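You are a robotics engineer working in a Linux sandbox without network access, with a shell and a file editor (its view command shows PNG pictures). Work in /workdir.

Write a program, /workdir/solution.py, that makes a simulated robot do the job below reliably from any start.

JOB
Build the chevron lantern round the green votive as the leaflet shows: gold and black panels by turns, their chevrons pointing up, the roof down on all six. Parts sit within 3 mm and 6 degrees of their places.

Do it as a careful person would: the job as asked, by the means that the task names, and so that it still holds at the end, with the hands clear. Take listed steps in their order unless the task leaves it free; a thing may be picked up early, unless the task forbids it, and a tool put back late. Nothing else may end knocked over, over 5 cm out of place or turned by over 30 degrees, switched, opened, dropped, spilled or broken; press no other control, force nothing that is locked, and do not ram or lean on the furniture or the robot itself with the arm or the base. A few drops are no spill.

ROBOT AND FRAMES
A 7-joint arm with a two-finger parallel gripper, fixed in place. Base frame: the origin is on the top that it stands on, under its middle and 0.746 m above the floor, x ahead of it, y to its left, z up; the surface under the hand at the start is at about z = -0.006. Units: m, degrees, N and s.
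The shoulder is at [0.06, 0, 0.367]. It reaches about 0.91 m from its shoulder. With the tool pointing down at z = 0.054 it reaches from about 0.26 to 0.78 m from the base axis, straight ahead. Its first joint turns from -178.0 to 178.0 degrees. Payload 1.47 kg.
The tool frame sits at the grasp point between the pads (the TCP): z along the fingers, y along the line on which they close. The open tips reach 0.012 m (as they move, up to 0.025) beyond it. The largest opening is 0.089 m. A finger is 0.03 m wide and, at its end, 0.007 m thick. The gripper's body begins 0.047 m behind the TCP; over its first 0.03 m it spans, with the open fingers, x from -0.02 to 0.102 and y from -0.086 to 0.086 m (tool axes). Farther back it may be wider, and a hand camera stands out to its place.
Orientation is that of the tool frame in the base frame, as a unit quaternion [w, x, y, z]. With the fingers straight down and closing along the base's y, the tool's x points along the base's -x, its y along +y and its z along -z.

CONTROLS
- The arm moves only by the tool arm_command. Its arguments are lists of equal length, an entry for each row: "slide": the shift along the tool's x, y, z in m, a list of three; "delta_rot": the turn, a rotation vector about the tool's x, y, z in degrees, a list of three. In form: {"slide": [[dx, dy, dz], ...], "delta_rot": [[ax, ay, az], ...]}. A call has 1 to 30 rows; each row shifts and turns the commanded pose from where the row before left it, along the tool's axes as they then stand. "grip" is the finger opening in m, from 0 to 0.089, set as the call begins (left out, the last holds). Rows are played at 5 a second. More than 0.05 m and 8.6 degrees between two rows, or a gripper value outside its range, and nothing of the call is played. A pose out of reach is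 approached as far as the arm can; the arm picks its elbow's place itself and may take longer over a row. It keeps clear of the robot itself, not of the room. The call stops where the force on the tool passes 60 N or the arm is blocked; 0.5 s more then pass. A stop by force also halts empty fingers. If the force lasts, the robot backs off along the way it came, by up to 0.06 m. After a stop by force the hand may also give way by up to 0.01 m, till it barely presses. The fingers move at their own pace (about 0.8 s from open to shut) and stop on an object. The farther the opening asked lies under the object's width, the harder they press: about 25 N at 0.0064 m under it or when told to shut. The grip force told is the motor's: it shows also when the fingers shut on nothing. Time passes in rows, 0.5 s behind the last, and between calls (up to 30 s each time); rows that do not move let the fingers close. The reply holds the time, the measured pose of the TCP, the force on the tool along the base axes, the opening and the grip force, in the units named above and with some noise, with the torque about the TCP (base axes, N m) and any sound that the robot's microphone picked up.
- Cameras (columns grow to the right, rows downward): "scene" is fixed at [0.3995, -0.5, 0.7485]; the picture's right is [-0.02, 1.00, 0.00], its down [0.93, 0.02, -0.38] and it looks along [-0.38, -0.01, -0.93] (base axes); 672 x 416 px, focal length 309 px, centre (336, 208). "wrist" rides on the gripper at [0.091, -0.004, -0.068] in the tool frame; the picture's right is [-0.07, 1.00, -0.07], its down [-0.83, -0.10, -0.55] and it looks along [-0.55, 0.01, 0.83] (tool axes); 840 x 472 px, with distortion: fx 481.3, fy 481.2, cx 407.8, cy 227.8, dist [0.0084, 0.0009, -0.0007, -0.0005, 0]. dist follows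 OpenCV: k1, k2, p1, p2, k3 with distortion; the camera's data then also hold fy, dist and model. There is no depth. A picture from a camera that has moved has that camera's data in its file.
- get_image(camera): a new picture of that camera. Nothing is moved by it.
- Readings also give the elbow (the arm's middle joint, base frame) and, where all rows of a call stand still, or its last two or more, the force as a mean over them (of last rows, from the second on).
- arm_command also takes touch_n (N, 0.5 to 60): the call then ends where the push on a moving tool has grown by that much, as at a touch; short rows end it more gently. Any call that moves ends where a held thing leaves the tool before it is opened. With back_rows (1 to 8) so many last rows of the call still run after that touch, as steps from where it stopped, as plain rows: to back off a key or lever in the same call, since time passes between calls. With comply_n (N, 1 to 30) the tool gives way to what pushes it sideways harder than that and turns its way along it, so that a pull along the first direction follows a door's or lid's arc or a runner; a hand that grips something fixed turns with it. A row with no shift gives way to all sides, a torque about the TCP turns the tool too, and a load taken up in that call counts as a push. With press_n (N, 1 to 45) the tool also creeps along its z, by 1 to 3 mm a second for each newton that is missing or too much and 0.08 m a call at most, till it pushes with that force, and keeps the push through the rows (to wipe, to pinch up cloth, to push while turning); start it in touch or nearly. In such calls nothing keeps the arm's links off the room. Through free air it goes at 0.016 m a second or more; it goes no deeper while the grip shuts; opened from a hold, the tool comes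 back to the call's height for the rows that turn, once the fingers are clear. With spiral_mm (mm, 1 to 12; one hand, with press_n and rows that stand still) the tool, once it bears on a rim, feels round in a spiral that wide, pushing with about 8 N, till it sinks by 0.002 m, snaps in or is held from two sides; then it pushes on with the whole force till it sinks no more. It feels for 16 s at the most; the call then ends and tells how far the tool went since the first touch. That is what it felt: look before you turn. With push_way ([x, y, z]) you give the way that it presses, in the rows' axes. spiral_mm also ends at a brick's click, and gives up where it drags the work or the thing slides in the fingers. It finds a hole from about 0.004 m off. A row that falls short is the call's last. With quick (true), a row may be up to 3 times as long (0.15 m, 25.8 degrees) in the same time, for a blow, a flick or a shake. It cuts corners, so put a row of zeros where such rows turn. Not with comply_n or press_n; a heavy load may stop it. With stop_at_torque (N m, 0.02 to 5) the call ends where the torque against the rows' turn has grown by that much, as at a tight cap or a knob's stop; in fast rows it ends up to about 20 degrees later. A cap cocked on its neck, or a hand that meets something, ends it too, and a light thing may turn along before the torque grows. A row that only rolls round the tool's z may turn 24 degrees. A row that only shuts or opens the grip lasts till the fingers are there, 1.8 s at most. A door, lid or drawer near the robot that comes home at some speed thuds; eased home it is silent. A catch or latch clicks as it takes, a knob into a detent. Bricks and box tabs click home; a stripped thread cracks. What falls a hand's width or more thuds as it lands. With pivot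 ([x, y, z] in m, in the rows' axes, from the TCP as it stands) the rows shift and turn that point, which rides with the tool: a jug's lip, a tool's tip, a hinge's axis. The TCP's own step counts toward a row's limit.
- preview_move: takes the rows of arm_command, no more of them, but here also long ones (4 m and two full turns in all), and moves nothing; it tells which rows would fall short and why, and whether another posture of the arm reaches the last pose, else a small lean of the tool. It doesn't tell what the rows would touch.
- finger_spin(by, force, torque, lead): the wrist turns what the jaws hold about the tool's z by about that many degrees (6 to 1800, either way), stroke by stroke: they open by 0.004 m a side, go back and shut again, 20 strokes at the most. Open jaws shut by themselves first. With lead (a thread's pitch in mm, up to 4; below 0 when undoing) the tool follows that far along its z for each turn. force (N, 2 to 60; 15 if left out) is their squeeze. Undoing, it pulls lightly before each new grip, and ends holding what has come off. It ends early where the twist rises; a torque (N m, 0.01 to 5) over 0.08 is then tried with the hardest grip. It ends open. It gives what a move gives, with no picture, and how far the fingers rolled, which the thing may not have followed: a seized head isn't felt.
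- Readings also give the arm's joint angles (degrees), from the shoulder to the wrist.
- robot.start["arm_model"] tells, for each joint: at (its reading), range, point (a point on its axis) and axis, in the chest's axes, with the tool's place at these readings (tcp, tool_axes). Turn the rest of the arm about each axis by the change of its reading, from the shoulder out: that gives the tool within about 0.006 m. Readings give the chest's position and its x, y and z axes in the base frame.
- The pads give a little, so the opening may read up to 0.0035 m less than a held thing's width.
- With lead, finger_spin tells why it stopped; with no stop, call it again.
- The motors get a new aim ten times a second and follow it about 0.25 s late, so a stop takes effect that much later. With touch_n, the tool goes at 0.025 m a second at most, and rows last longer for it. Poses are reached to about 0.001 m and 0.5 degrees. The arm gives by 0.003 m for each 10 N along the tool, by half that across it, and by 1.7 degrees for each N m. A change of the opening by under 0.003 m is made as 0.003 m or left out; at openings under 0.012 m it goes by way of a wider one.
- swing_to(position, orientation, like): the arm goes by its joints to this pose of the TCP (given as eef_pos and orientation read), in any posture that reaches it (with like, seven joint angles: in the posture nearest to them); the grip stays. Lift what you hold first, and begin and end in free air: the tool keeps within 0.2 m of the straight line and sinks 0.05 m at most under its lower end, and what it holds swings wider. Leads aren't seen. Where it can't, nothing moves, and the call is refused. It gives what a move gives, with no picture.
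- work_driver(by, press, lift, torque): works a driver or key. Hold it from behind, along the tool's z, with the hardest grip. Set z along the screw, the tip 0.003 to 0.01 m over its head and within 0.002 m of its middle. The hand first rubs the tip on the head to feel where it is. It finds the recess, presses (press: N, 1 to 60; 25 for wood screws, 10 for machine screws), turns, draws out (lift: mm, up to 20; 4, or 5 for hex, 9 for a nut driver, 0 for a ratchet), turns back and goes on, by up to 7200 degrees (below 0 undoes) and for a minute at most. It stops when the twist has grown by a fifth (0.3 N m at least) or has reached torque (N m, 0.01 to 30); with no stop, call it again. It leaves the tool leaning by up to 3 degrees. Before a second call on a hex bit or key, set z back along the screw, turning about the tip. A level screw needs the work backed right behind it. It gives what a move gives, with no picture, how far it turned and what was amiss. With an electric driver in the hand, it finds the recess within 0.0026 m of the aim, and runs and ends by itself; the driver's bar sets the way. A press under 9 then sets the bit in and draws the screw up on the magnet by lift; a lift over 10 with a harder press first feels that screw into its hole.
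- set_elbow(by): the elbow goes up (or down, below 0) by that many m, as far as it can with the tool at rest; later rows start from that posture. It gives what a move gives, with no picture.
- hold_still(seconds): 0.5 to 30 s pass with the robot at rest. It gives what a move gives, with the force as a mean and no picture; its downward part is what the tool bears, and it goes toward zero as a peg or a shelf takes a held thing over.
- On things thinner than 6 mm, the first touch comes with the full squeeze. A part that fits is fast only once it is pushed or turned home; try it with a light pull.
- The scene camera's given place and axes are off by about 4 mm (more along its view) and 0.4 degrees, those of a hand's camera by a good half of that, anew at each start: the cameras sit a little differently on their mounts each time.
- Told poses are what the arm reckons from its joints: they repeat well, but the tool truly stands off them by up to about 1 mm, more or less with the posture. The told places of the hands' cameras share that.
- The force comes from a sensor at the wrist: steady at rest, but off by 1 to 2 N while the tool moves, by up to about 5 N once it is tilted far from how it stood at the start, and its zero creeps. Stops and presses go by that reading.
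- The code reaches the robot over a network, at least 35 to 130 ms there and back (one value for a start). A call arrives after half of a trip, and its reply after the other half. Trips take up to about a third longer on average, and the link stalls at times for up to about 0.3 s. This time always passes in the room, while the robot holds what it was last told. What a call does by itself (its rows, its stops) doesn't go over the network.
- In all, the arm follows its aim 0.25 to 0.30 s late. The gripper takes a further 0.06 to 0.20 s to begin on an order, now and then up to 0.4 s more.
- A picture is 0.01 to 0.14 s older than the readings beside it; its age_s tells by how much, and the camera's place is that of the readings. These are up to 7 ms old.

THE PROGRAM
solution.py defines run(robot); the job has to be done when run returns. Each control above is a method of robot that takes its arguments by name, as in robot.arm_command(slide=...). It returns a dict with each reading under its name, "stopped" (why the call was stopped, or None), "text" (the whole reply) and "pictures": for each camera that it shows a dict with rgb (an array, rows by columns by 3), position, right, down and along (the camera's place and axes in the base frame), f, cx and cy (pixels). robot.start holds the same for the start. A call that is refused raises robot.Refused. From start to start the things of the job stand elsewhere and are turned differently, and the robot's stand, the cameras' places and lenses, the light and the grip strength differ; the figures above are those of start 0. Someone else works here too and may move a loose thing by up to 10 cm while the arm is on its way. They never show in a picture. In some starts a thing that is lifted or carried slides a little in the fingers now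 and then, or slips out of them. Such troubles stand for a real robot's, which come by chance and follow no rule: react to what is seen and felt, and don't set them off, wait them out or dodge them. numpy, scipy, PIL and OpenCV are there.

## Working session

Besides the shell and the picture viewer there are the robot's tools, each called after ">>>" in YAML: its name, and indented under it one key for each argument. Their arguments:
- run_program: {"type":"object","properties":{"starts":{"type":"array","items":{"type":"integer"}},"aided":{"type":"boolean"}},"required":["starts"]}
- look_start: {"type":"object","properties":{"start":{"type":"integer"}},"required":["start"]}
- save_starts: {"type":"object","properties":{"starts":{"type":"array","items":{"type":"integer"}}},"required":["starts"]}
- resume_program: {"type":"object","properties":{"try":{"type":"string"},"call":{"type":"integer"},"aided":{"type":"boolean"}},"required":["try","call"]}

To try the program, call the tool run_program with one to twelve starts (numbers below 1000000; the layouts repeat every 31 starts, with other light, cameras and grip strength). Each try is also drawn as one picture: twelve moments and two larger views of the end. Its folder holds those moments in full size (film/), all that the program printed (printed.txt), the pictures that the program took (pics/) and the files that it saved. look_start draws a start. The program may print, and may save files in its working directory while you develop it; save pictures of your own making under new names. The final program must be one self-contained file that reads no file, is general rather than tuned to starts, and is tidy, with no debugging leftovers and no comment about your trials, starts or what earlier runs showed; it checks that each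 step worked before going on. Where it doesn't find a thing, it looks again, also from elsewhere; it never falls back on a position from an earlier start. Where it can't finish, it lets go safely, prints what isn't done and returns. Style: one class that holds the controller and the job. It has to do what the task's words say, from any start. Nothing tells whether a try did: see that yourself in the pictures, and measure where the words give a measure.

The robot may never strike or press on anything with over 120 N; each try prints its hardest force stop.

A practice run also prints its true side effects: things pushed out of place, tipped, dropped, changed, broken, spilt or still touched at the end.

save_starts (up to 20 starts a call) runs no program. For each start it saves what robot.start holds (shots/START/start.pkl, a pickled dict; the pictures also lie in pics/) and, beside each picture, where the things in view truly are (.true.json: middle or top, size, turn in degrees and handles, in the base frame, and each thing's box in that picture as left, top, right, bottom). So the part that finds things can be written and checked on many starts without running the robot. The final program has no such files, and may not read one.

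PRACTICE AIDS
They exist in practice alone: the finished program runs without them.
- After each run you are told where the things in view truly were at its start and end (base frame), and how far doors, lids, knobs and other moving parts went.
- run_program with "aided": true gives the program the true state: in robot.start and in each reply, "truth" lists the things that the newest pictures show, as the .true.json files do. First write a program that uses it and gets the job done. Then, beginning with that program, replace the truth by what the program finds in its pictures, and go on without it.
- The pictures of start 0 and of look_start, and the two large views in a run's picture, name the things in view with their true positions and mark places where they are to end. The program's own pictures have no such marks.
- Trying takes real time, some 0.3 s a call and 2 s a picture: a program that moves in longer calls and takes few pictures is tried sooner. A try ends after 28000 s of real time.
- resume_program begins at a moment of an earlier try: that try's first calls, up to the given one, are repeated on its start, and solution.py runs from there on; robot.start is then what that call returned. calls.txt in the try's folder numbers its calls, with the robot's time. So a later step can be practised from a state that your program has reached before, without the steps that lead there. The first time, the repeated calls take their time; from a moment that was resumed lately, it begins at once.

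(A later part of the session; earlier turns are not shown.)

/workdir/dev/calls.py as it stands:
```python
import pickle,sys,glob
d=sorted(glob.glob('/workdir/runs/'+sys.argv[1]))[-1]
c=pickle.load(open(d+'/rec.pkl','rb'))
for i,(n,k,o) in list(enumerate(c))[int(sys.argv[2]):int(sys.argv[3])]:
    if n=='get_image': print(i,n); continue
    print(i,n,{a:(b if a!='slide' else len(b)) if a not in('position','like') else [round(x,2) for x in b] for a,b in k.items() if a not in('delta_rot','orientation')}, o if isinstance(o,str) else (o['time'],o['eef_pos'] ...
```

```bash
cd /workdir && sed -n '/^#168/,/^#192/p' runs/026_start1/log.txt | cut -c1-150 | tail -22; python3 dev/calls.py 026_start1 177 182 | cut -c1-210; python3 dev/calls.py 026_start21 741 745 | cut -c1-260; python3 dev/calls.py 026_start17 72 83 | grep -v get_im | cut -c1-200
```

```text
#170 wrist
  look t364 aim err [-0.16 0.1 0.09 0.2 -0. -0.02] [-63.7 -25.4 -11.1 171.3 -5.2 43.8 9.8]
  refit holder [ 134.1 -243.4 -8.9] yaw 101.07 tilt 0.00 k 1.0892 sup 1.00 seen 0.52 rms 0.26 moved [-0.53 0.05 -0.02 0. 0. 0.04]
   panel holder 4 sup 0.85 seen 0.64 [-0.83 -0.65 -0.03 -5.11 -0.02 0.04]
pick ('holder', 4) black yellow 0.18
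#172 wrist
  look t367 aim err [ 0.2 0.34 -0.16 0.22 -0.01 0.08] [-61. -8.7 -13.2 172.1 -2.1 26.4 7.1]
   panel holder 4 sup 0.87 seen 0.57 [-0.8 -0.59 0.05 -5.2 0.01 0.4 ]
clasp gap 0.0031 want 0.0030 [-0.3 -0.8 0.3] [-0.19 0.45 -0.23 0.06 -0.02 0.09] [-61. -8.7 -13.2 172.1 -2.1 26.3 7.1]
#176 wrist
  look t375 aim err [ 0.14 0.54 0.36 0.03 -0.2 0.21] [-84.2 21.9 10.1 117.1 -9.6 51.3 -15.1]
  refit base [ 134.2 -491.6 -8.1] yaw 7.54 tilt 0.00 k 1.0892 sup 0.94 seen 0.27 rms 0.26 moved [-0.48 0.22 -0. 0. 0. -0.06]
 slid 0.3 [-0.2 -0.1 0.9]
 down at [-3.46 0.39 13.41 -0.23 3.1 0.1 ] [ 1.2 -1.8 2.6] [-84. 25. 8.7 121.3 -9.5 40.8 -15.9]
! insertion failed ('base', 5) [-3.44 0.39 -2.58 -0.23 3.1 0.1 ]
#184 wrist
  look t390 aim err [-0.03 -0.08 -0.27 0.3 0.18 -0.08] [-83.1 21.4 8.8 117.5 -8.5 50.9 -16.2]
  refit base [ 134.2 -491.6 -8.1] yaw 7.53 tilt 0.00 k 1.0892 sup 0.94 seen 0.29 rms 0.28 moved [-0.05 0.01 -0. 0. 0. -0.02]
 slid 0.4 [-0.1 -0.2 1. ]
 down at [-3.49 0.36 13.4 -0.06 3.04 -0.02] [ 0.6 -1.5 2.4] [-82.4 24.9 7.2 121.4 -8.8 40.7 -16.2]
! insertion failed ('base', 5) [-3.47 0.36 -2.58 -0.06 3.04 -0.02]
#192 wrist
177 arm_command {'slide': 2} (376.5, [0.1705, -0.4559, 0.1553], [-86.0, 18.4, 10.5, 123.7, -7.8, 43.1, -17.2], [-0.3, -0.3, -0.1], 0.0031) 
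178 arm_command {'slide': 30, 'touch_n': 2.5} (382.4, [0.171, -0.4564, 0.1167], [-84.8, 23.6, 9.1, 123.8, -9.2, 37.9, -16.1], [-0.2, -0.1, 0.9], 0.0031) 
179 arm_command {'slide': 6} (384.2, [0.1696, -0.4545, 0.1195], [-85.4, 22.5, 9.3, 125.4, -8.6, 36.3, -17.0], [2.6, -3.7, -0.2], 0.0031) 
180 arm_command {'slide': 28, 'touch_n': 4} (386.7, [0.1724, -0.4593, 0.1161], [-84.0, 25.0, 8.7, 121.3, -9.5, 40.8, -15.9], [1.2, -1.8, 2.6], 0.0031) 
181 arm_command {'slide': 4} (388.1, [0.1717, -0.4582, 0.139], [-83.9, 22.2, 8.8, 120.8, -8.6, 44.8, -16.5], [-0.2, -0.5, -0.1], 0.0031) 
741 arm_command {'slide': 19, 'touch_n': 3.0} (1434.8, [0.2535, 0.1952, 0.0175], [63.7, 28.3, -24.8, 164.3, -35.3, -18.5, 44.2], [0.5, -0.5, 1.2], 0.0605) 
742 arm_command {'slide': 1} (1435.7, [0.2535, 0.1951, 0.0189], [63.8, 27.9, -24.9, 164.4, -35.3, -18.3, 44.2], [0.2, -0.5, 0.9], 0.0608) 
743 arm_command {'slide': 2, 'grip': 0.0} (1437.3, [0.2542, 0.1945, 0.0248], [61.7, 25.6, -24.1, 164.8, -36.8, -16.5, 44.4], [1.0, -1.2, 2.9], 0.0124) 
744 arm_command {'slide': 2, 'grip': 0.024399999999999998} (1439.2, [0.2543, 0.194, 0.0248], [61.6, 25.5, -24.0, 164.8, -36.8, -16.2, 44.3], [-0.3, -0.8, 0.9], 0.0239) 
72 arm_command {'slide': 24} (176.1, [0.2215, -0.3548, 0.1402], [-175.1, -18.0, 112.8, 144.1, 31.3, 32.9, 61.3], [0.2, 0.1, -0.4], 0.0029) 
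74 arm_command {'slide': 2} (177.3, [0.2247, -0.3531, 0.1364], [-168.3, -23.6, 109.7, 144.4, 33.6, 31.8, 63.1], [-0.2, 0.0, -0.1], 0.0029) 
75 arm_command {'slide': 30, 'touch_n': 2.5} (183.0, [0.225, -0.3524, 0.098], [-170.7, -38.1, 115.1, 141.5, 57.1, 35.1, 47.5], [-0.1, -0.1, 0.3], 0.0029) 
76 arm_command {'slide': 6} (185.0, [0.2283, -0.3509, 0.0991], [-169.7, -38.3, 114.6, 141.5, 56.7, 35.5, 48.4], [-1.5, -0.4, 0.1], 0.0029) 
77 arm_command {'slide': 24, 'touch_n': 4} (189.2, [0.2212, -0.355, 0.086], [-172.3, -45.4, 113.1, 139.2, 68.8, 44.3, 36.7], [0.2, 0.4, 0.2], 0.0029) 
78 arm_command {'slide': 2, 'grip': 0.0149} (190.6, [0.221, -0.355, 0.086], [-172.2, -45.3, 113.1, 139.4, 69.2, 44.1, 36.5], [0.0, 0.0, 0.1], 0.0147) 
79 arm_command {'slide': 7} (192.6, [0.2209, -0.3553, 0.1561], [-159.9, -41.1, 95.8, 140.9, 56.8, 51.0, 43.4], [0.0, -0.4, -0.4], 0.0147) 
80 swing_to {'position': [0.22, -0.36, 0.16], 'like': [-159.9, -41.1, 95.8, 140.9, 56.8, 51.0, 43.4]} (193.4, [0.2208, -0.3554, 0.156], [-159.9, -41.1, 95.8, 140.9, 56.9, 51.0, 43.4], [0.1, -0.1, -0.3
82 arm_command {'slide': 12, 'grip': 0.089} (195.6, [0.2948, -0.4573, 0.2448], [-175.5, -58.8, 91.1, 109.2, 60.2, 79.2, 62.5], [0.1, 0.1, -0.4], 0.0889) 
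```

```bash
cd /workdir && wc -l src/*.py && cat mk.sh && cat dev/x_drop.py && sed -n 1,420p src/f_ctl.py
```

```text
  112 src/a_geo.py
  130 src/b_model.py
  169 src/c_vis.py
  109 src/d_find.py
   91 src/e_seek.py
  959 src/f_ctl.py
 1570 total
#!/bin/bash
cd /workdir
if [ "$1" = final ]; then cat src/[a-z]_*.py | grep -v '#DBG' > solution.py; else cat src/[a-z]_*.py dev/dbg.py $1 > solution.py; fi
python3 -c "import solution"
_pick = LanternBuilder.pick_panel
def pick(b, key, grasp):
    _pick(b, key, grasp)
    if not hasattr(b, 'rng'):
        b.rng = np.random.default_rng(int(b.size * 1e7)); b.when = b.rng.choice(6, DROPS, replace=False)
    n = len([k for k in b.slotted if k[0] == 'base'])
    if n in b.when and not b.strays:
        b.when = b.when[b.when != n]
        b.move(shift(*b.rng.normal(0, [0.002, 0.002, 0]) + b.rng.uniform(0.02, 0.1) * UP) @ b.aim @ turn(*b.rng.normal(0, 3, 3)))
        b.lose(b.held()); b.move(grip=0.02); b.move(shift(z=0.05) @ b.aim)
        raise RuntimeError('practice drop %d' % n)
LanternBuilder.pick_panel = pick
DROPS = 2
MOST_SETBACKS = 14
def print(*a): log('! print', *a) if 'Setback' not in a[0] else None
LanternBuilder.place_roof = lambda b: None
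# ---------------------------------------------------------------- controller and job

MODELS = {"base": BASE, "votive": VOTIVE, "holder": HOLDER, "roof": ROOF}
SLOTS = {"gold": [("base", i) for i in (0, 2, 4)], "black": [("base", i) for i in (1, 3, 5)],
         "holder": [("holder", i) for i in range(6)]}
LOAD_SPREAD = {"votive": [0.0003, 0.0003, 0.003, 0.3, 0.3, 0, 0], "roof": [0.002, 0.002, 0.003, 2, 2, 3, 0]}
ROW_GRAIN = np.array([1e-4] * 3 + [0.1] * 3)  # resolution of a row of arm_command
FELL_SHORT = "out of reach, approached as far as the arm can"
EASY_JOINTS = np.array([[-170, -90, -40, 37, -120, -85, -170], [170, 110, 40, 176, 120, 170, 170]])
LOOKOUT_Z = 0.34  # above the leaflets
CLEAR_H = 0.165  # above the tallest part of the kit, with room for a load that slides
SWING_H = 0.21  # with room for the sag of a swing
MOST_SETBACKS = 20
NEAREST = 0.25  # from the robot's axis, for a hand near the table
KIT_RANGE = 0.27  # from the base; lookouts stay this near, away from the walls
BASE_REACH = 0.64  # from the shoulder; up to here the arm serves all of the base's slots


def hand_pose(position, facing, lean=0.0):
    """Fingers down with the camera looking toward facing; lean tips the fingers the other way."""
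    return shift(*position) @ turn(z=facing) @ turn(y=180.0 + lean)


def plumb(hand):
    """The hand's pose with its fingers turned straight down."""
    return about(hand[:3, 3], turn(*righting(-hand[:3, 2]))) @ hand


def tips_at(site, lean, gap):
    """The hand's pose, leaning from a site's z axis, with the leading corners of its finger tips at the site."""
    return site @ turn(y=lean) @ shift(np.sign(lean) * 0.015, 0, -tip_reach(gap))


class LanternBuilder:
    def __init__(self, robot):
        self.robot = robot
        start = robot.start
        model, chest = start["arm_model"], shift(*start["chest position"])
        chest[:3, :3] = np.transpose(start["chest axes"])
        self.joint_points = apply(chest, model["point"])
        self.joint_axes = unit(model["axis"] @ chest[:3, :3].T)
        self.joint_zero = np.array(model["at"])
        self.tool_zero = chest @ shift(*model["tcp"])
        self.tool_zero[:3, :3] = Rotation.from_matrix(chest[:3, :3] @ np.transpose(model["tool_axes"])).as_matrix()
        self.shoulder = self.joint_points[0] * [1, 1, 0]
        self.load = None  # the held body, in the tool's axes
        self.read(start)
        self.tool[:3, :3] = self.tool_zero[:3, :3]
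        self.aim, self.adrift = self.tool.copy(), False  # the commanded pose; whether it is only estimated
        self.camera_on_tool = np.linalg.inv(self.tool) @ make_view(start["pictures"]["wrist"]).told
        self.mount = np.eye(4)
        self.table_z, self.size = -0.005, None
        self.parts = {}  # name: body
        self.slotted = {}  # (part, slot): panel in that part's axes, named by its colour
        self.strays = []  # panels in no slot
        self.seated = False  # whether the votive stands in the base
        self.vacated, self.table_views = None, []  # where the votive first stood; pictures of the table there
        self.ground = None  # map of the distance from unknown ground
        self.tried = []  # the hand's poses on fallen panels so far
        self.drags = 0  # since a panel was last set
        self.setbacks = 0

    # -- reach

    def forward(self, joints):
        """Tool pose, joint points and joint axes at the given joint angles."""
        pose, points, axes = np.eye(4), [], []
        for point, axis, angle in zip(self.joint_points, self.joint_axes, joints - self.joint_zero):
            points.append(apply(pose, point))
            axes.append(pose[:3, :3] @ axis)
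            pose = pose @ about(point, turn(*axis * angle))
        return pose @ self.tool_zero, np.array(points), np.array(axes)

    def bearing(self, pose):
        return heading(pose[:3, 3] - self.shoulder)

    def radius(self, pose):
        return np.linalg.norm((pose[:3, 3] - self.shoulder)[:2])

    def polar(self, radius, bearing, z):
        return apply(turn(z=bearing), [radius, 0, z]) + self.shoulder

    def twist(self, pose):
        """The hand's turn from the middle of the wrist's range, where the camera faces the robot."""
        return wrap(heading(pose[:3, 1]) + 90 - self.bearing(pose))

    def posture(self, pose):
        """The elbow-up joint angles for a tool pose, or None where it is out of easy reach."""
        joints = np.array([self.bearing(pose), 15, 0, 105, 0, 55, -self.twist(pose)])
        ease, limits = np.array([1, 1, 0.2, 1, 0.4, 1, 1]), EASY_JOINTS.copy()
        if tilt_of(pose) < 145:
            limits[1, 3] -= 10  # a leaning hand needs more room in the crook of the elbow
        for _ in range(40):
            now, points, axes = self.forward(joints)
            miss = (difference(now, pose).reshape(2, 3) @ now[:3, :3].T * [[1], [np.radians(0.3)]]).ravel()
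            if np.linalg.norm(miss) < 5e-4:
                return joints
            slope = np.r_[np.cross(axes, now[:3, 3] - points).T, 0.3 * axes.T] * ease
            step = ease * np.degrees(slope.T @ np.linalg.solve(slope @ slope.T + 1e-5 * np.eye(6), miss))
            joints = np.clip(joints + step * min(1.0, 20 / np.abs(step).max()), *limits)
        return None

    def reaches(self, *poses):
        return all(self.posture(pose) is not None for pose in poses)

    def has_room(self, pose, gap, obstacles, target=()):
        """Whether the hand keeps clear of table, obstacles and target; the fingers may just touch down."""
        hand, fingers = body(hand_model(round(gap, 4)), pose), body(finger_model(round(gap, 4)), shift(z=0.003) @ pose)
        return self.is_clear(fingers, obstacles, 0.001) and self.is_clear(hand, [*obstacles, *target], 0.005)

    def is_clear(self, thing, others, margin):
        return corners(thing)[:, 2].min() > self.table_z + margin and all(clearance(thing, o) > margin for o in others)

    def over_known_ground(self, thing):
        """Whether the low parts of a body are where nothing unknown stands on the table."""
        points = apply(thing.pose, thing.model.dots * thing.size)
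        return np.sum(self.ground[cells(points[points[:, 2] < 0.2])] == 0) <= 0.01 * len(points)

    def room(self, spot, others):
        """About the distance from a spot to unknown ground, the robot or the other bodies."""
        return min(self.ground[cells(spot)], np.hypot(*spot[:2]) - NEAREST,
                   *(np.hypot(*(spot - middle(o))[:2]) - 0.07 for o in others))

    def keel(self, pose):
        """The point under the fingers or their load that is as low as any part of them or the hand."""
        points = apply(pose, np.r_[rectangle(0.03, 0.03, 0.025), corners(self.load) if self.load else [[0, 0, 0.025]]])
        return np.r_[points[:, :2].mean(axis=0), min(points[:, 2].min(), apply(pose, hand_model(0.089).corners)[:, 2].min())]

    def eased(self, pose):
        """The pose, tipped away from or toward the robot as little as brings it into reach."""
        axis = apply(turn(z=self.bearing(pose)), [0, np.sign(0.45 - self.radius(pose)), 0])
        tipped = (about(self.keel(pose), turn(*axis * angle)) @ pose for angle in range(0, 40, 3))
        return next((p for p in tipped if self.reaches(p)), pose)

    def way_to(self, pose, height):
        """Poses that lead round the shoulder to above a pose, with the hand and its load over a height."""
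        def raised(p):
            return self.eased(shift(z=max(0.0, self.table_z + height - self.keel(p)[2])) @ p)

        ends = raised(self.aim), raised(pose)
        begin, end = (np.array([self.radius(p), self.bearing(p), p[2, 3], self.bearing(p) + self.twist(p)]) for p in ends)
        roll = end[3] - begin[3]
        tip = difference(ends[0], turn(z=-roll) @ ends[1])[3:]
        way = []
        for t in np.linspace(0, 1, int(max(*np.abs(end - begin) / [0.07, 9, 1, 25], np.linalg.norm(tip) / 15)) + 2):
            between = turn(z=roll * t) @ ends[0] @ turn(*tip * t)
            between[:3, 3] = self.polar(*(begin + (end - begin) * t)[:3])
            way.append(raised(between))
        return way

    def may_pass(self, way, gap, obstacles, target=()):
        """Whether the hand has room at some low poses, also among things that are no part of the kit."""
        return all(tilt_of(pose) > 118 and abs(self.twist(pose)) < 155 and np.hypot(*apply(pose, -0.1 * UP)[:2]) > NEAREST
                   and self.over_known_ground(body(hand_model(round(gap, 4)), pose))
                   and self.has_room(pose, gap, obstacles, target) for pose in way)

    def may_carry(self, way):
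        """Whether the arm can take its load along a low way, without a leap of its joints."""
        others, loads = self.scenery(), [body(self.load.model, pose @ self.load.pose, self.size) for pose in way]
        return (all(self.over_known_ground(load) and self.is_clear(load, others, 0.01) for load in loads)
                and self.may_pass(way, self.gap + 0.02, others) and self.reaches(*way)
                and np.abs(np.diff([self.joints, *map(self.posture, way)], axis=0)).max() < 40)

    # -- motion

    def read(self, reply):
        """Takes in a reply's readings; tells why the call ended early, if it did."""
        self.tool = shift(*reply["eef_pos"])
        self.tool[:3, :3] = Rotation.from_quat(np.roll(reply["orientation"], -1)).as_matrix()
        self.joints, self.gap = np.array(reply["joint angles"]), reply["finger_gap"]
        self.reply, self.force = reply, np.array(reply["force"])  #DBG
        if 'sound' in reply: log('! sound t%.0f' % reply['time'], reply.get('sound'))  #DBG
        if self.load and self.gap < 0.6 * self.load.gap:
            log('! lost', self.reply['time'], self.tool[:3, 3], reply["stopped"])  #DBG
            self.aim, self.adrift = self.tool, True
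            self.lose(self.held())
            raise RuntimeError("a part slipped out of the fingers")
        return reply["stopped"] or reply.get(FELL_SHORT)

    def swing(self, pose, joints):
        """Goes to a pose by the joints, which also makes the commanded pose exactly known."""
        quaternion = np.roll(Rotation.from_matrix(pose[:3, :3]).as_quat(), 1)
        try:
            reply = self.robot.swing_to(position=pose[:3, 3].tolist(), orientation=quaternion.tolist(), like=joints.tolist())
        except self.robot.Refused:
            return False
        self.adrift = bool(self.read(reply))
        self.aim = self.tool if self.adrift else pose
        return not self.adrift

    def play(self, poses, speed, spin, rest, **options):
        """Moves in straight lines through the poses; tells why it stopped short, if it did."""
        path, stopped = [self.aim], None
        for pose in poses:
            begin, step = path[-1], difference(path[-1], pose)
            count = int(max(np.linalg.norm(step[:3]) / speed, np.linalg.norm(step[3:]) / spin) * 5) + 1
            path += [begin @ nudge(step * (i + 1) / count) for i in range(count)]
        path = path[1:] + [path[-1]] * rest
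        while path and not stopped:
            rows, passed = [], []
            for pose in path[:30]:
                row = np.round(difference(self.aim, pose) / ROW_GRAIN) * ROW_GRAIN
                rows.append(row.round(4).tolist())
                passed += [self.aim @ nudge(row * t) for t in np.linspace(0, 1, 21)]
                self.aim = passed[-1]
            del path[:30]
            stopped = self.read(self.robot.arm_command(
                slide=[r[:3] for r in rows], delta_rot=[r[3:] for r in rows], **options))
            if stopped:
                self.aim = min(passed, key=lambda p: np.linalg.norm((p - self.tool) * [0.05, 0.05, 0.05, 1]))
                self.adrift = True
        return stopped

    def move(self, *poses, speed=0.2, spin=40.0, rest=2, **options):
        stopped = self.play(poses, speed, spin, rest, **options)
        if stopped:
            raise RuntimeError(f"the arm stopped: {stopped}")

    def feel(self, *poses, speed=0.006, force=3.0, **options):
        """Moves slowly till something is touched; tells whether it was."""
        return bool(self.play(poses, speed, 5.0, 1, touch_n=force, **options))

    def rise(self, height, speed=0.08):
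        self.move(self.eased(shift(z=height) @ self.aim), speed=speed)
        if self.adrift:
            self.swing(self.aim, self.joints)

    def travel(self, pose, **options):
        """Up, round the shoulder and down to a pose; straight there if it is close by."""
        step = difference(self.aim, pose)
        if np.linalg.norm((pose - self.aim)[:2, 3]) < 0.008 and np.linalg.norm(step[3:]) < 8:
            return self.move(pose, **options)
        self.move(*self.way_to(pose, CLEAR_H), pose, **options)

    def swing_over(self, pose):
        """Gets above a pose by the joints, turning only while upright, so that the wrist does not wind up.

        A panel that is held only by its edges stays as low as there is room.
        """
        for stage in (plumb(self.aim), plumb(pose), pose):
            lower = (self.way_to(stage, h) for h in (0.04, 0.07, 0.11, 0.15) if self.load and self.load.model is FRETTED)
            way = next(filter(self.may_carry, lower), None) or self.way_to(stage, SWING_H)
            log('  swing over at %.2f' % (self.keel(way[0])[2] - self.table_z), len(way))  #DBG
            self.play(way[:1], 0.1, 40, 0)
            arrivals = [self.swing(stop, self.posture(stop)) for stop in filter(self.reaches, way)]
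        if not any(arrivals[-2:]):
            raise RuntimeError("the arm does not get into the posture it needs")

    def clasp(self, thing, width):
        """Shuts the fingers on a body, and checks that they hold something of its width."""
        self.move(grip=0.0)
        log('clasp gap %.4f want %.4f' % (self.gap, width), self.force, mm(difference(self.aim, self.tool)), self.joints)  #DBG
        if not 0.9 * width - 0.001 < self.gap < 1.2 * width + 0.001:
            raise RuntimeError("the fingers missed a part")
        self.load = body(thing.model, np.linalg.inv(self.tool) @ thing.pose, self.size, thing.name)
        self.load.gap, self.load.source = self.gap, self.aim

    def release(self):
        self.load = None
        self.move(grip=min(self.gap + 0.012, 0.089))
        self.rise(0.07)

    def held(self):
        return body(self.load.model, self.tool @ self.load.pose, self.size, self.load.name)

    def carrying(self, pose):
        """The hand's pose that puts the load at a pose."""
        return pose @ np.linalg.inv(self.load.pose)

    def lose(self, thing):
        """Notes where a part was last, to look for it from there."""
        self.load = None
        if thing.name in MODELS:
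            self.parts[thing.name] = thing
        else:
            self.strays.append(thing)

    def set_down(self, pose):
        """Lowers the load till it rests, with the hand at about the given pose, and lets go."""
        self.swing_over(pose)
        self.travel(shift(z=0.04) @ pose)
        self.feel(shift(z=-0.01) @ pose, speed=0.012)
        self.lose(self.held())
        self.release()

    # -- seeing

    def look(self):
        """A picture from the hand camera, whose pose also tells the tool's to more digits."""
        view = make_view(self.robot.get_image(camera="wrist")["pictures"]["wrist"], self.mount)
        self.tool = view.told @ np.linalg.inv(self.camera_on_tool)
        view.hiding = [body(finger_model(self.gap, 0.002), self.tool)]
        log('  look t%.0f' % self.reply['time'], 'aim err', mm(difference(self.aim, self.tool)), self.joints)  #DBG
        if self.load:
            if self.load.model is not PANEL:
                self.see_load(view)
            view.hiding.append(self.held())
        return view

    def look_round(self, place, twists=(-120, 0, 120)):
        """Slanting pictures of a place from several sides."""
        views = []
        for twist in sorted(twists, reverse=bool(self.twist(self.aim) > 0)):
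            facing = self.bearing(shift(*place)) + 180 + twist
            spot = shift(*place + apply(turn(z=facing), [-0.07, 0, 0]))
            position = self.polar(np.clip(self.radius(spot), 0.3, 0.66), self.bearing(spot), 0.29)
            self.travel(self.eased(hand_pose(position, facing)), grip=0.089)
            views.append(self.look())
        return views

    def see_load(self, view):
        """Measures how a part that shows its face sits in the fingers, where it may have slid or turned."""
        pose, grip = self.held().pose, self.load.pose
        if self.load.model is FRETTED:
            if abs(unit(middle(self.held()) - view.pose[:3, 3]) @ pose[:3, 1]) < 0.5:
                return
            turned = [self.tool @ about(tip_reach(self.gap) * UP, turn(y=a)) @ grip for a in range(-48, 49, 6)]
        else:
            turned = [pose @ turn(z=wrap(a, 60)) for a in np.arange(0, self.load.model.period or 1, 6)]
        guesses = [shift(z=-drop) @ guess for drop in np.arange(0, 0.016, 0.005) for guess in turned]
        spread = LOAD_SPREAD.get(self.load.name, FREELY)
        thing = best_fit([view], self.load, guesses, spread, reaches=(14, 9, 6, 4))
        thing = fit([view], thing, spread)
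        log('  load', show(thing), mm(difference(pose, thing.pose)))  #DBG
        if thing.support > (0.7 if thing.model is FRETTED else 0.5) and thing.seen > 0.15:
            self.load.pose = np.linalg.inv(self.tool) @ thing.pose

    def scenery(self, *without):
        """Every known body but the named parts and the panels named as (part, slot)."""
        things = dict(self.parts)
        for key, panel in self.slotted.items():
            things[key] = body(PANEL, self.parts[key[0]].pose @ panel.pose, self.size)
        return [thing for key, thing in things.items() if key not in without] + [s for s in self.strays if s.support]

    def lookout(self, pose):
        """The hand's pose for a look at a place from high above and a little aside."""
        radius = np.clip(self.radius(pose) - 0.045, 0.33, 0.62)
        lean = np.clip(26 + np.degrees(np.arctan2(self.radius(pose) - radius - 0.045, 0.43)), 0, 42)
        bearing = self.bearing(pose) + np.degrees(np.copysign(0.08, self.bearing(self.aim) - self.bearing(pose)) / radius)
        position = self.polar(radius, bearing, LOOKOUT_Z)
        if "base" in self.parts:
            astray = (position - self.parts["base"].pose[:3, 3]) * [1, 1, 0]
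            position -= unit(astray) * max(0.0, np.linalg.norm(astray) - KIT_RANGE)
        return hand_pose(position, bearing + 180, lean)

    def candidates(self, view, name):
        """What looks like the named part in a picture, apart from the other known parts."""
        found = detect(view, MODELS[name], self.table_z, self.size, count=4)
        log('  cand', name, [(t.pose[:2, 3].round(3).tolist(), round(float(t.score), 2), round(float(t.support), 2)) for t in found])  #DBG
        taken = [part.pose[:2, 3] for key, part in self.parts.items() if key != name]
        return [t for t in found if t.score > 0.2 and (
            t.support > 0.8 or all(np.linalg.norm(t.pose[:2, 3] - p) > 0.05 for p in taken))]

    def overviews(self, name):
        """Pictures in which to search for a part: where it was, from the scene camera, and all round."""
        if name in self.parts:
            self.travel(self.lookout(self.parts[name].pose))
            yield self.look()
        else:
            yield make_view(self.robot.start["pictures"]["scene"])
        perch = self.lookout(self.parts["base"].pose) if "base" in self.parts else self.aim
        self.travel(perch)
        yield self.look()
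        yield make_view(self.robot.get_image(camera="scene")["pictures"]["scene"])
        place = self.polar(min(self.radius(perch), 0.52), self.bearing(perch), LOOKOUT_Z)
        for twist in (140, 70, 0, -70, -140):
            self.travel(hand_pose(place, self.bearing(perch) + 180 + twist))
            yield self.look()

    def leads(self, name):
        """Places where a part may be: likely ones as they are seen, doubtful ones last."""
        doubtful = []
        for view in self.overviews(name):
            found = self.candidates(view, name)
            yield from (t for t in found if t.score > 0.4)
            doubtful += found
        yield from sorted(doubtful, key=lambda t: -t.score)[:6]

    def search(self, name):
        """Finds a part on the table, confirming it with a look from above."""
        tried = []
        for lead in self.leads(name):
            if sum(np.linalg.norm(lead.pose[:3, 3] - p) < 0.04 for p in tried) > 1:
                continue
            tried.append(lead.pose[:3, 3])
            self.travel(self.lookout(lead.pose))
            view = self.look()
            for thing in self.candidates(view, name):
                agreed = lead.score > 0.4 and np.linalg.norm((thing.pose - lead.pose)[:3, 3]) < 0.015
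                if (thing.score > 0.4 or agreed) and thing.support > MODELS[name].enough:
                    log('found', name, show(thing))  #DBG
                    self.note(name, thing)
                    return view
        raise RuntimeError(f"the {name} was not found")

    def note(self, name, thing):
        self.parts[name], thing.name = thing, name
        if name == "base" and self.seated:
            self.note("votive", body(VOTIVE, thing.pose @ shift(z=SEAT_FLOOR * self.size), self.size))

    def refit(self, views, name):
        """Refines the pose of a part; False where the pictures show that it is not in its known place."""
        known = body(MODELS[name], self.parts[name].pose, self.size)
        spread, others = np.array([0.004, 0.004, 0.0005, 0, 0, 3 if known.model.period else 0, 0]), self.scenery(name)
        near, far = fit(views, known, spread / 12, others), fit(views, known, spread, others, (14, 10, 6, 4, 2.5, 2))
        thing = near if near.support > far.support - 0.03 else far
        log('  refit', name, show(thing), 'moved', mm(difference(known.pose, thing.pose)))  #DBG
        if near.seen > 0.08 and thing.support > known.model.enough:
            self.note(name, thing)
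            return True
        unmoved = np.linalg.norm((thing.pose - known.pose)[:3, 3]) < 0.0015
        return near.seen <= 0.08 or (unmoved and thing.support > 0.75 * known.model.enough)

    def hover(self, name, plan, **options):
        """Goes to the pose that plan() gives for a part, and sees that the part is still there."""
        for _ in range(4):
            self.travel(plan(), **options)
            view = self.look()
            if self.refit([view], name):
                return view
```

```bash
cd /workdir && sed -n 420,720p src/f_ctl.py
```

```text
                return view
            log('! not there', name)  #DBG
            self.search(name)
        raise RuntimeError(f"the {name} cannot be located")

    def seat(self, key):
        """The pose of an upright panel in a slot, given as (part, slot)."""
        name, slot = key
        if name == "holder":
            return self.parts[name].pose @ shift(*np.multiply([*HOLDER_SLOTS[slot], HOLDER_FLOOR], self.size))
        return self.parts[name].pose @ turn(z=60.0 * slot) @ shift(0, SLOT_AT * self.size, SLOT_FLOOR * self.size)

    def see_panel(self, views, key):
        """The best fit of a panel in a slot, where it may lean either way."""
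        upright = body(PANEL, self.seat(key), self.size)
        leaning = [upright.pose @ about(0.007 * UP, turn(x=lean)) for lean in np.linspace(-5.2, 5.2, 17)]
        panel = best_fit(views, upright, leaning, [0.001, 0.0003, 0.0004, 0.5, 0.1, 0.4, 0], self.scenery(key), (5, 3, 2))
        log('   panel', *key, 'sup %.2f seen %.2f' % (panel.support, panel.seen), mm(difference(upright.pose, panel.pose)))  #DBG
        return panel

    def note_panel(self, key, pose, colour):
        self.slotted[key] = body(PANEL, np.linalg.inv(self.parts[key[0]].pose) @ pose, self.size, colour)

    # -- preparation

    def unfold(self):
        """Lifts the hand and brings the arm into its elbow-up posture."""
        bearing = self.bearing(self.aim)
        for radius in (0.42, 0.5, 0.36):
            pose = hand_pose(self.polar(radius, bearing, LOOKOUT_Z + 0.05), bearing + 180)
            self.play([shift(*(pose - self.aim)[:3, 3] * part) @ self.aim for part in (UP, 1)], 0.2, 40, 0)
            if self.swing(pose, self.posture(pose)):
                return
        self.travel(pose)

    def calibrate(self):
        """Measures the kit's size, the table's height and the camera's mount from views of the base."""
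        self.search("base")
        base, views = self.parts["base"], []
        bearing, radius = self.bearing(base.pose), min(self.radius(base.pose), 0.66)
        for height, twist, lean in ((0.26, 0, 15), (0.18, -100, 0), (0.18, 100, 0), (0.175, 0, 0)):
            self.travel(self.eased(hand_pose(self.polar(radius, bearing, self.table_z + height), bearing + 180 + twist, lean)))
            views.append(self.look())
        sizes, spread = base.size * np.array([0.96, 1, 1.04]), [0.005, 0.005, 0.005, 0, 0, 3, 0.04]
        base, mount = reconcile(views, [fit([v], align(v, BASE, base.pose[:3, 3], sizes), spread) for v in views])
        for view in views:
            view.pose = view.pose @ mount
        log('reconciled', show(base), mm(difference(np.eye(4), mount)))  #DBG
        base = fit(views, base, spread, (), (7, 5, 4, 2.5, 2, 2), [0.003] * 3 + [0.3] * 3)
        log('calib', show(base), mm(difference(np.eye(4), mount @ base.mount)))  #DBG
        if base.support < 0.8:
            raise RuntimeError("the base cannot be measured")
        self.mount, self.size, self.table_z = mount @ base.mount, base.size, base.pose[2, 3]
        self.note("base", base)

    def survey_holder(self):
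        """Sees which way the holder's slots run and which panel stands in which."""
        views = [self.search("holder")]
        holder, keys = self.parts["holder"], [("holder", i) for i in range(6)]
        for twists in ((), (-120, 0, 120)):
            views += self.look_round(middle(holder), twists)
            layouts = []
            for holder.pose in (holder.pose, holder.pose @ turn(z=90)):
                layouts.append((holder.pose, [self.see_panel(views, key) for key in keys]))
            holder.pose, panels = max(layouts, key=lambda layout: sum(p.support for p in layout[1]))
            yellow = np.mean([[yellowness(v, p, [q for q in panels if q is not p]) for p in panels] for v in views], axis=0)
            log('yellow', np.round(yellow, 2))  #DBG
            if np.diff(np.sort(yellow))[2] > 0.2 and min(p.support for p in panels) > PANEL.enough:
                for key, panel, gold in zip(keys, panels, yellow > np.median(yellow)):
                    self.note_panel(key, panel.pose, "gold" if gold else "black")
                return
        raise RuntimeError("three gold and three black panels are not seen in the holder")

    # -- votive

    def take(self, name, grasp, width, opening):
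        """Picks up the votive or the roof, seeing to the last that it is where it was."""
        self.hover(name, lambda: shift(z=0.045) @ grasp(), grip=opening)
        if self.feel(grasp(), speed=0.025) or not self.refit([self.look()], name):
            raise RuntimeError(f"the {name} is not between the fingers")
        self.clasp(self.parts[name], width)
        del self.parts[name]
        self.rise(0.02)

    def votive_grasp(self):
        votive = self.parts["votive"]
        for twist, lean in product((0, 35, -35, 70, -70), (0, 8, -8, 16, -16, 24, 32)):
            waist = votive.pose[:3, 3] + (VOTIVE_H * self.size - 0.024) * UP
            hand = hand_pose(waist, self.bearing(votive.pose) + 180 + twist, lean) @ shift(z=-0.008)
            if self.has_room(hand, 0.08, self.scenery("votive"), [votive]) and self.reaches(hand, shift(z=0.045) @ hand):
                return hand
        raise RuntimeError("the votive is out of reach")

    def draw_base_near(self):
        """Slides a base at the edge of the arm's reach a little closer, by the votive in its seat."""
        base = self.parts["base"]
        for distance in np.arange(min(self.radius(base.pose) - BASE_REACH, 0.035), 0.005, -0.005):
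            pull = apply(turn(z=self.bearing(base.pose)), [-distance, 0, 0])
            if clearance(body(BASE, shift(*pull) @ base.pose, self.size), self.parts["holder"]) > 0.01:
                lifted = shift(z=0.002) @ self.aim
                self.move(lifted, shift(*pull + 0.002 * unit(pull)) @ lifted, shift(*pull) @ lifted,
                          shift(*pull) @ self.aim, speed=0.015)
                base.pose = shift(*pull) @ base.pose
                log('pulled', distance, self.force)  #DBG
                return

    def place_votive(self):
        if not self.seated:
            self.search("votive")
            if self.vacated is None:
                self.vacated = self.parts["votive"].pose
            self.take("votive", self.votive_grasp, 2 * VOTIVE_R * self.size, 0.08)
            self.seat_votive()
        view = self.hover("base", lambda: self.lookout(self.parts["base"].pose))
        votive = fit([view], self.parts["votive"], [0.002, 0.002, 0.001, 0, 0, 0, 0])
        log('seated votive', show(votive), mm(difference(self.parts["votive"].pose, votive.pose)))  #DBG
        if votive.support < 0.4:
            self.seated = False
            raise RuntimeError("the votive is not seen in its seat")

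    def seat_votive(self):
        yaw = heading(self.held().pose[:3, 0]) - self.bearing(self.aim)

        def hand(height):
            base = self.parts["base"].pose
            floor = base[:3, 3] + SEAT_FLOOR * self.size * UP
            return self.carrying(shift(*floor + height * UP) @ turn(z=self.bearing(base) + yaw))

        self.hover("base", lambda: hand(0.09))
        self.move(hand(0.03), speed=0.1, rest=0)
        touched = self.feel(hand(-0.006), speed=0.01, force=5)
        log('votive down at', mm(difference(hand(0), self.tool)))  #DBG
        if not touched or self.tool[2, 3] > hand(0.008)[2, 3]:
            raise RuntimeError("the votive did not enter its seat")
        self.draw_base_near()
        self.seated = True
        self.note("base", self.parts["base"])
        self.release()

    # -- panels

    def panel_grasp(self, key):
        """The hand's pose on the top of a panel in the holder, or None where it cannot get there."""
        def hand(flip, lean):
            depth = min(0.016, 0.037 + 0.0019 * lean)
            return self.seat(key) @ turn(z=flip) @ shift(z=PANEL_H * self.size - depth) @ turn(x=180) @ turn(y=lean)

        flips = sorted((0, 180), key=lambda flip: abs(self.twist(hand(flip, 0))))
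        poses = (hand(flip, lean) for lean, flip in product((0, -5, 5, -10, 10, -15, 15, -20, 20, 30), flips))
        others, target = self.scenery(key), [body(PANEL, self.seat(key), self.size)]
        return next((p for p in poses if abs(self.twist(p)) < 125 and self.has_room(p, 0.02, others, target)
                     and self.reaches(p, shift(z=0.055) @ p)), None)

    def pick_panel(self, key, grasp):
        """Takes a panel by its faces out of the holder."""
        grip = np.linalg.inv(self.seat(key)) @ grasp
        view = self.hover("holder", lambda: shift(z=0.055) @ self.seat(key) @ grip, grip=0.02)
        panel = self.see_panel([view], key)
        log('pick', key, self.slotted[key].name, 'yellow %.2f' % yellowness(view, panel, []))  #DBG
        if panel.support < PANEL.enough:
            self.lose(body(PANEL, self.seat(key), self.size, self.slotted.pop(key).name))
            raise RuntimeError("a panel is not in its place in the holder")
        along, across = difference(self.seat(key), panel.pose @ shift(z=PANEL_H * self.size))[:2]
        foot, opening = self.seat(key) @ shift(x=along), max(0.02, 2 * abs(across) + 0.009)
        if self.feel(foot @ grip, speed=0.025, grip=opening) or self.see_panel([self.look()], key).support < 0.3:
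            raise RuntimeError("the panel is not between the fingers")
        self.clasp(body(PANEL, foot, self.size, self.slotted[key].name), PANEL_T * self.size)
        del self.slotted[key]
        self.move(shift(z=0.025) @ self.aim, speed=0.03, rest=0)

    def vacancies(self, kind):
        """The free slots of the holder, or those of the base that are meant for a colour."""
        return [key for key in SLOTS[kind] if key not in self.slotted]

    def insert_panel(self, key, flip):
        """Puts the held panel into a slot, one corner first.

        Tipped, and set back along the slot, the panel sinks till its lower edge meets the slot's
        rear end. That touch tells its height. It then slides forward, straightens and goes down.
        """
        corner, depth = [PANEL_W * self.size / 2, 0, 0], (BASE_H - SLOT_FLOOR) * self.size
        slack = 0.0005 if key[0] == "base" else 0.002

        def hand(along, height, tip=0.0, across=0.0):
            foot = self.seat(key) @ turn(z=flip) @ shift(along, across, depth + height)
            return self.carrying(foot @ about(corner, turn(y=tip)))

        for doubt, aside in ((0, 0), (0.0005, 0), (0.0015, 0.0012), (0.0015, -0.0012), (0.0035, 0.0024), (0.0035, -0.0024)):
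            back, front = -0.003 - slack - doubt, 0.0013 + doubt
            self.hover(key[0], lambda: hand(0, 0.04))
            self.move(hand(back, 0.034, 5, aside), spin=15, rest=0)
            if self.feel(hand(back, -0.02, 5, aside), speed=0.008, force=2.5):
                slid = self.tool[2, 3] - hand(back, -0.004 * self.size, 5)[2, 3]
                log(' slid %.1f' % (slid * 1000), self.force)  #DBG
                self.load.pose = self.load.pose @ shift(z=-slid)
                self.move(hand(back, -0.0025, 5, aside), hand(front, -0.0025, 5, aside), speed=0.006, rest=0)
                front += (self.tool - self.aim)[:3, 3] @ self.held().pose[:3, 0] - 0.4 * slack
                touched = self.feel(hand(front, -0.007, 2, aside), hand(front - 0.0007, -0.011, 0, aside),
                                    hand(front - 0.0007, -depth - 0.008, 0, aside), force=4)
                log(' down at', mm(difference(hand(0, -depth) @ self.load.pose, self.held().pose)), self.force, self.joints)  #DBG
                if touched and self.tool[2, 3] < hand(0, 0.002 - depth)[2, 3]:
                    return self.leave_panel(key)
                self.load.pose = self.load.pose @ shift(z=slid)
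            log('! insertion failed', key, mm(difference(hand(0, 0) @ self.load.pose, self.held().pose)))  #DBG
            self.rise(0.025)
        raise RuntimeError("a panel does not go into its slot")

    def leave_panel(self, key):
        """Lets go of a panel in a slot, and sees that it stands there."""
        colour = self.load.name
        self.note_panel(key, self.seat(key), colour)
        self.release()
        views = [self.look()]
        panel = self.see_panel(views, key) if self.refit(views, key[0]) else None
        if not panel or panel.support < PANEL.enough:
            self.lose(body(PANEL, self.seat(key), self.size, self.slotted.pop(key).name))
            raise RuntimeError("a panel is not seen in its slot")
        self.note_panel(key, panel.pose, colour)
        self.drags = 0

    def clearing_move(self, stray, sources):
        """The slots from and to which a panel goes to make room round a fallen one; or None."""
        def distance(key):
            return clearance(stray, body(PANEL, self.seat(key), self.size))

        sources = sorted(sources, key=distance)
        if not sources or distance(sources[0]) > 0.06:
            return None
        for key in sources:
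            if self.slotted[key].name == stray.name:
                return key, max(self.vacancies(stray.name), key=distance)
        aside = max(self.vacancies("holder"), key=distance)
        return (sources[0], aside) if distance(aside) > distance(sources[0]) + 0.015 else None

    def next_move(self):
        """The slots from and to which a panel goes next, gold first; a hemmed-in fallen one is freed before."""
        sources = [key for key in SLOTS["holder"] if key in self.slotted and self.panel_grasp(key) is not None]
        for stray in (stray for stray in self.strays if stray.support):
            if move := self.clearing_move(stray, sources):
                return move
            if (self.drags < 4 or not sources) and (stroke := self.plan_drag(stray)):
                self.drag(*stroke)
                raise RuntimeError("a fallen panel had to be drawn out")
        if not sources:
            raise RuntimeError("no panel is left that can be taken")
        first = min(sources, key=lambda key: (self.slotted[key].name != "gold", -self.radius(self.seat(key))))
        return first, self.vacancies(self.slotted[first].name)[0]

    def place_panels(self):
        """Fills the base; a fallen panel is fetched as soon as the hand can get at it."""
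        while self.vacancies("gold") or self.vacancies("black"):
            if any(self.rescue(stray) for stray in list(self.strays)):
                continue
            source, key = self.next_move()
            self.pick_panel(source, self.panel_grasp(source))
            hands = {flip: self.carrying(self.seat(key) @ turn(z=flip) @ shift(z=0.015) @ turn(y=5)) for flip in (0, 180)}
            self.insert_panel(key, min(hands, key=lambda flip: (not self.reaches(hands[flip]), abs(self.twist(hands[flip])))))

    # -- fallen panels

    def find_stray(self, last):
        """Looks for a panel round its last place and round the kit; also maps the free ground."""
        for place in (middle(last), middle(self.parts["holder"]), middle(self.parts["base"])):
            views = self.look_round(place)
            for name in ("holder", "base", "roof"):
                if name not in self.parts or not self.refit(views, name):
                    self.search(name)
            for key, known in self.slotted.items():
                self.note_panel(key, self.see_panel(views, key).pose, known.name)
            others = self.scenery()
            found = [fit(views, body(FRETTED, last.pose, self.size), FREELY, others)]
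            if evidence(found[0]) < 0.8:
                found += seek_panel(views, np.r_[place[:2], self.table_z], self.size, others)
            log('  seek', [('%.2f %.2f' % (q.support, q.seen)) for q in found])  #DBG
            standing = [middle(o) for o in others if o.name not in MODELS]
            found = [p for p in found if all(np.linalg.norm(middle(p) - known) > 0.022 for known in standing)]
            if max(map(evidence, found), default=0) < PANEL.enough:
                continue
            views += self.look_round(middle(max(found, key=evidence)), (-60, 60))
            poses = [p.pose @ shift(z=i * CHEVRON_PITCH * self.size) for p in found for i in (0, -0.5, 0.5, -1, 1)]
            panel = max((fit(views, body(FRETTED, pose, self.size), FREELY, others) for pose in poses), key=evidence)
            log('stray', show(panel), 'middle', middle(panel).round(3), 'roll %.0f' % np.degrees(np.arcsin(panel.pose[2, 0])), TRUE(self, panel))  #DBG
            if evidence(panel) > 0.62:
                self.table_views = self.table_views or self.look_round(self.polar(0.48, self.bearing(self.vacated), 0))
                self.ground = known_ground(views + self.table_views, self.table_z, [panel, *others])
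                return self.settled(panel)
        return None

    def settled(self, panel):
        """The panel, made level if it lies flat on the table or on the holder."""
        for z in self.table_z + (np.array([0, HOLDER_H]) + PANEL_T / 2) * self.size:
            if np.ptp(corners(panel)[:, 2]) < 0.007 and abs(middle(panel)[2] - z) < 0.0035:
                panel.pose = shift(*panel.pose[:2, 3], z) @ turn(z=heading(panel.pose[:3, 2]) + 90) @ turn(x=90)
        return panel

    def awkwardness(self, hand):
        """Grows with the hand's lean and twist, and with each time that such a pose was tried."""
        repeats = sum(np.linalg.norm(difference(hand, pose) / np.repeat([0.02, 20], 3)) < 1 for pose in self.tried)
        return ((180 - tilt_of(hand)) / 45) ** 2 + (self.twist(hand) / 180) ** 2 + 0.5 * repeats

    def stray_grasps(self, panel):
```

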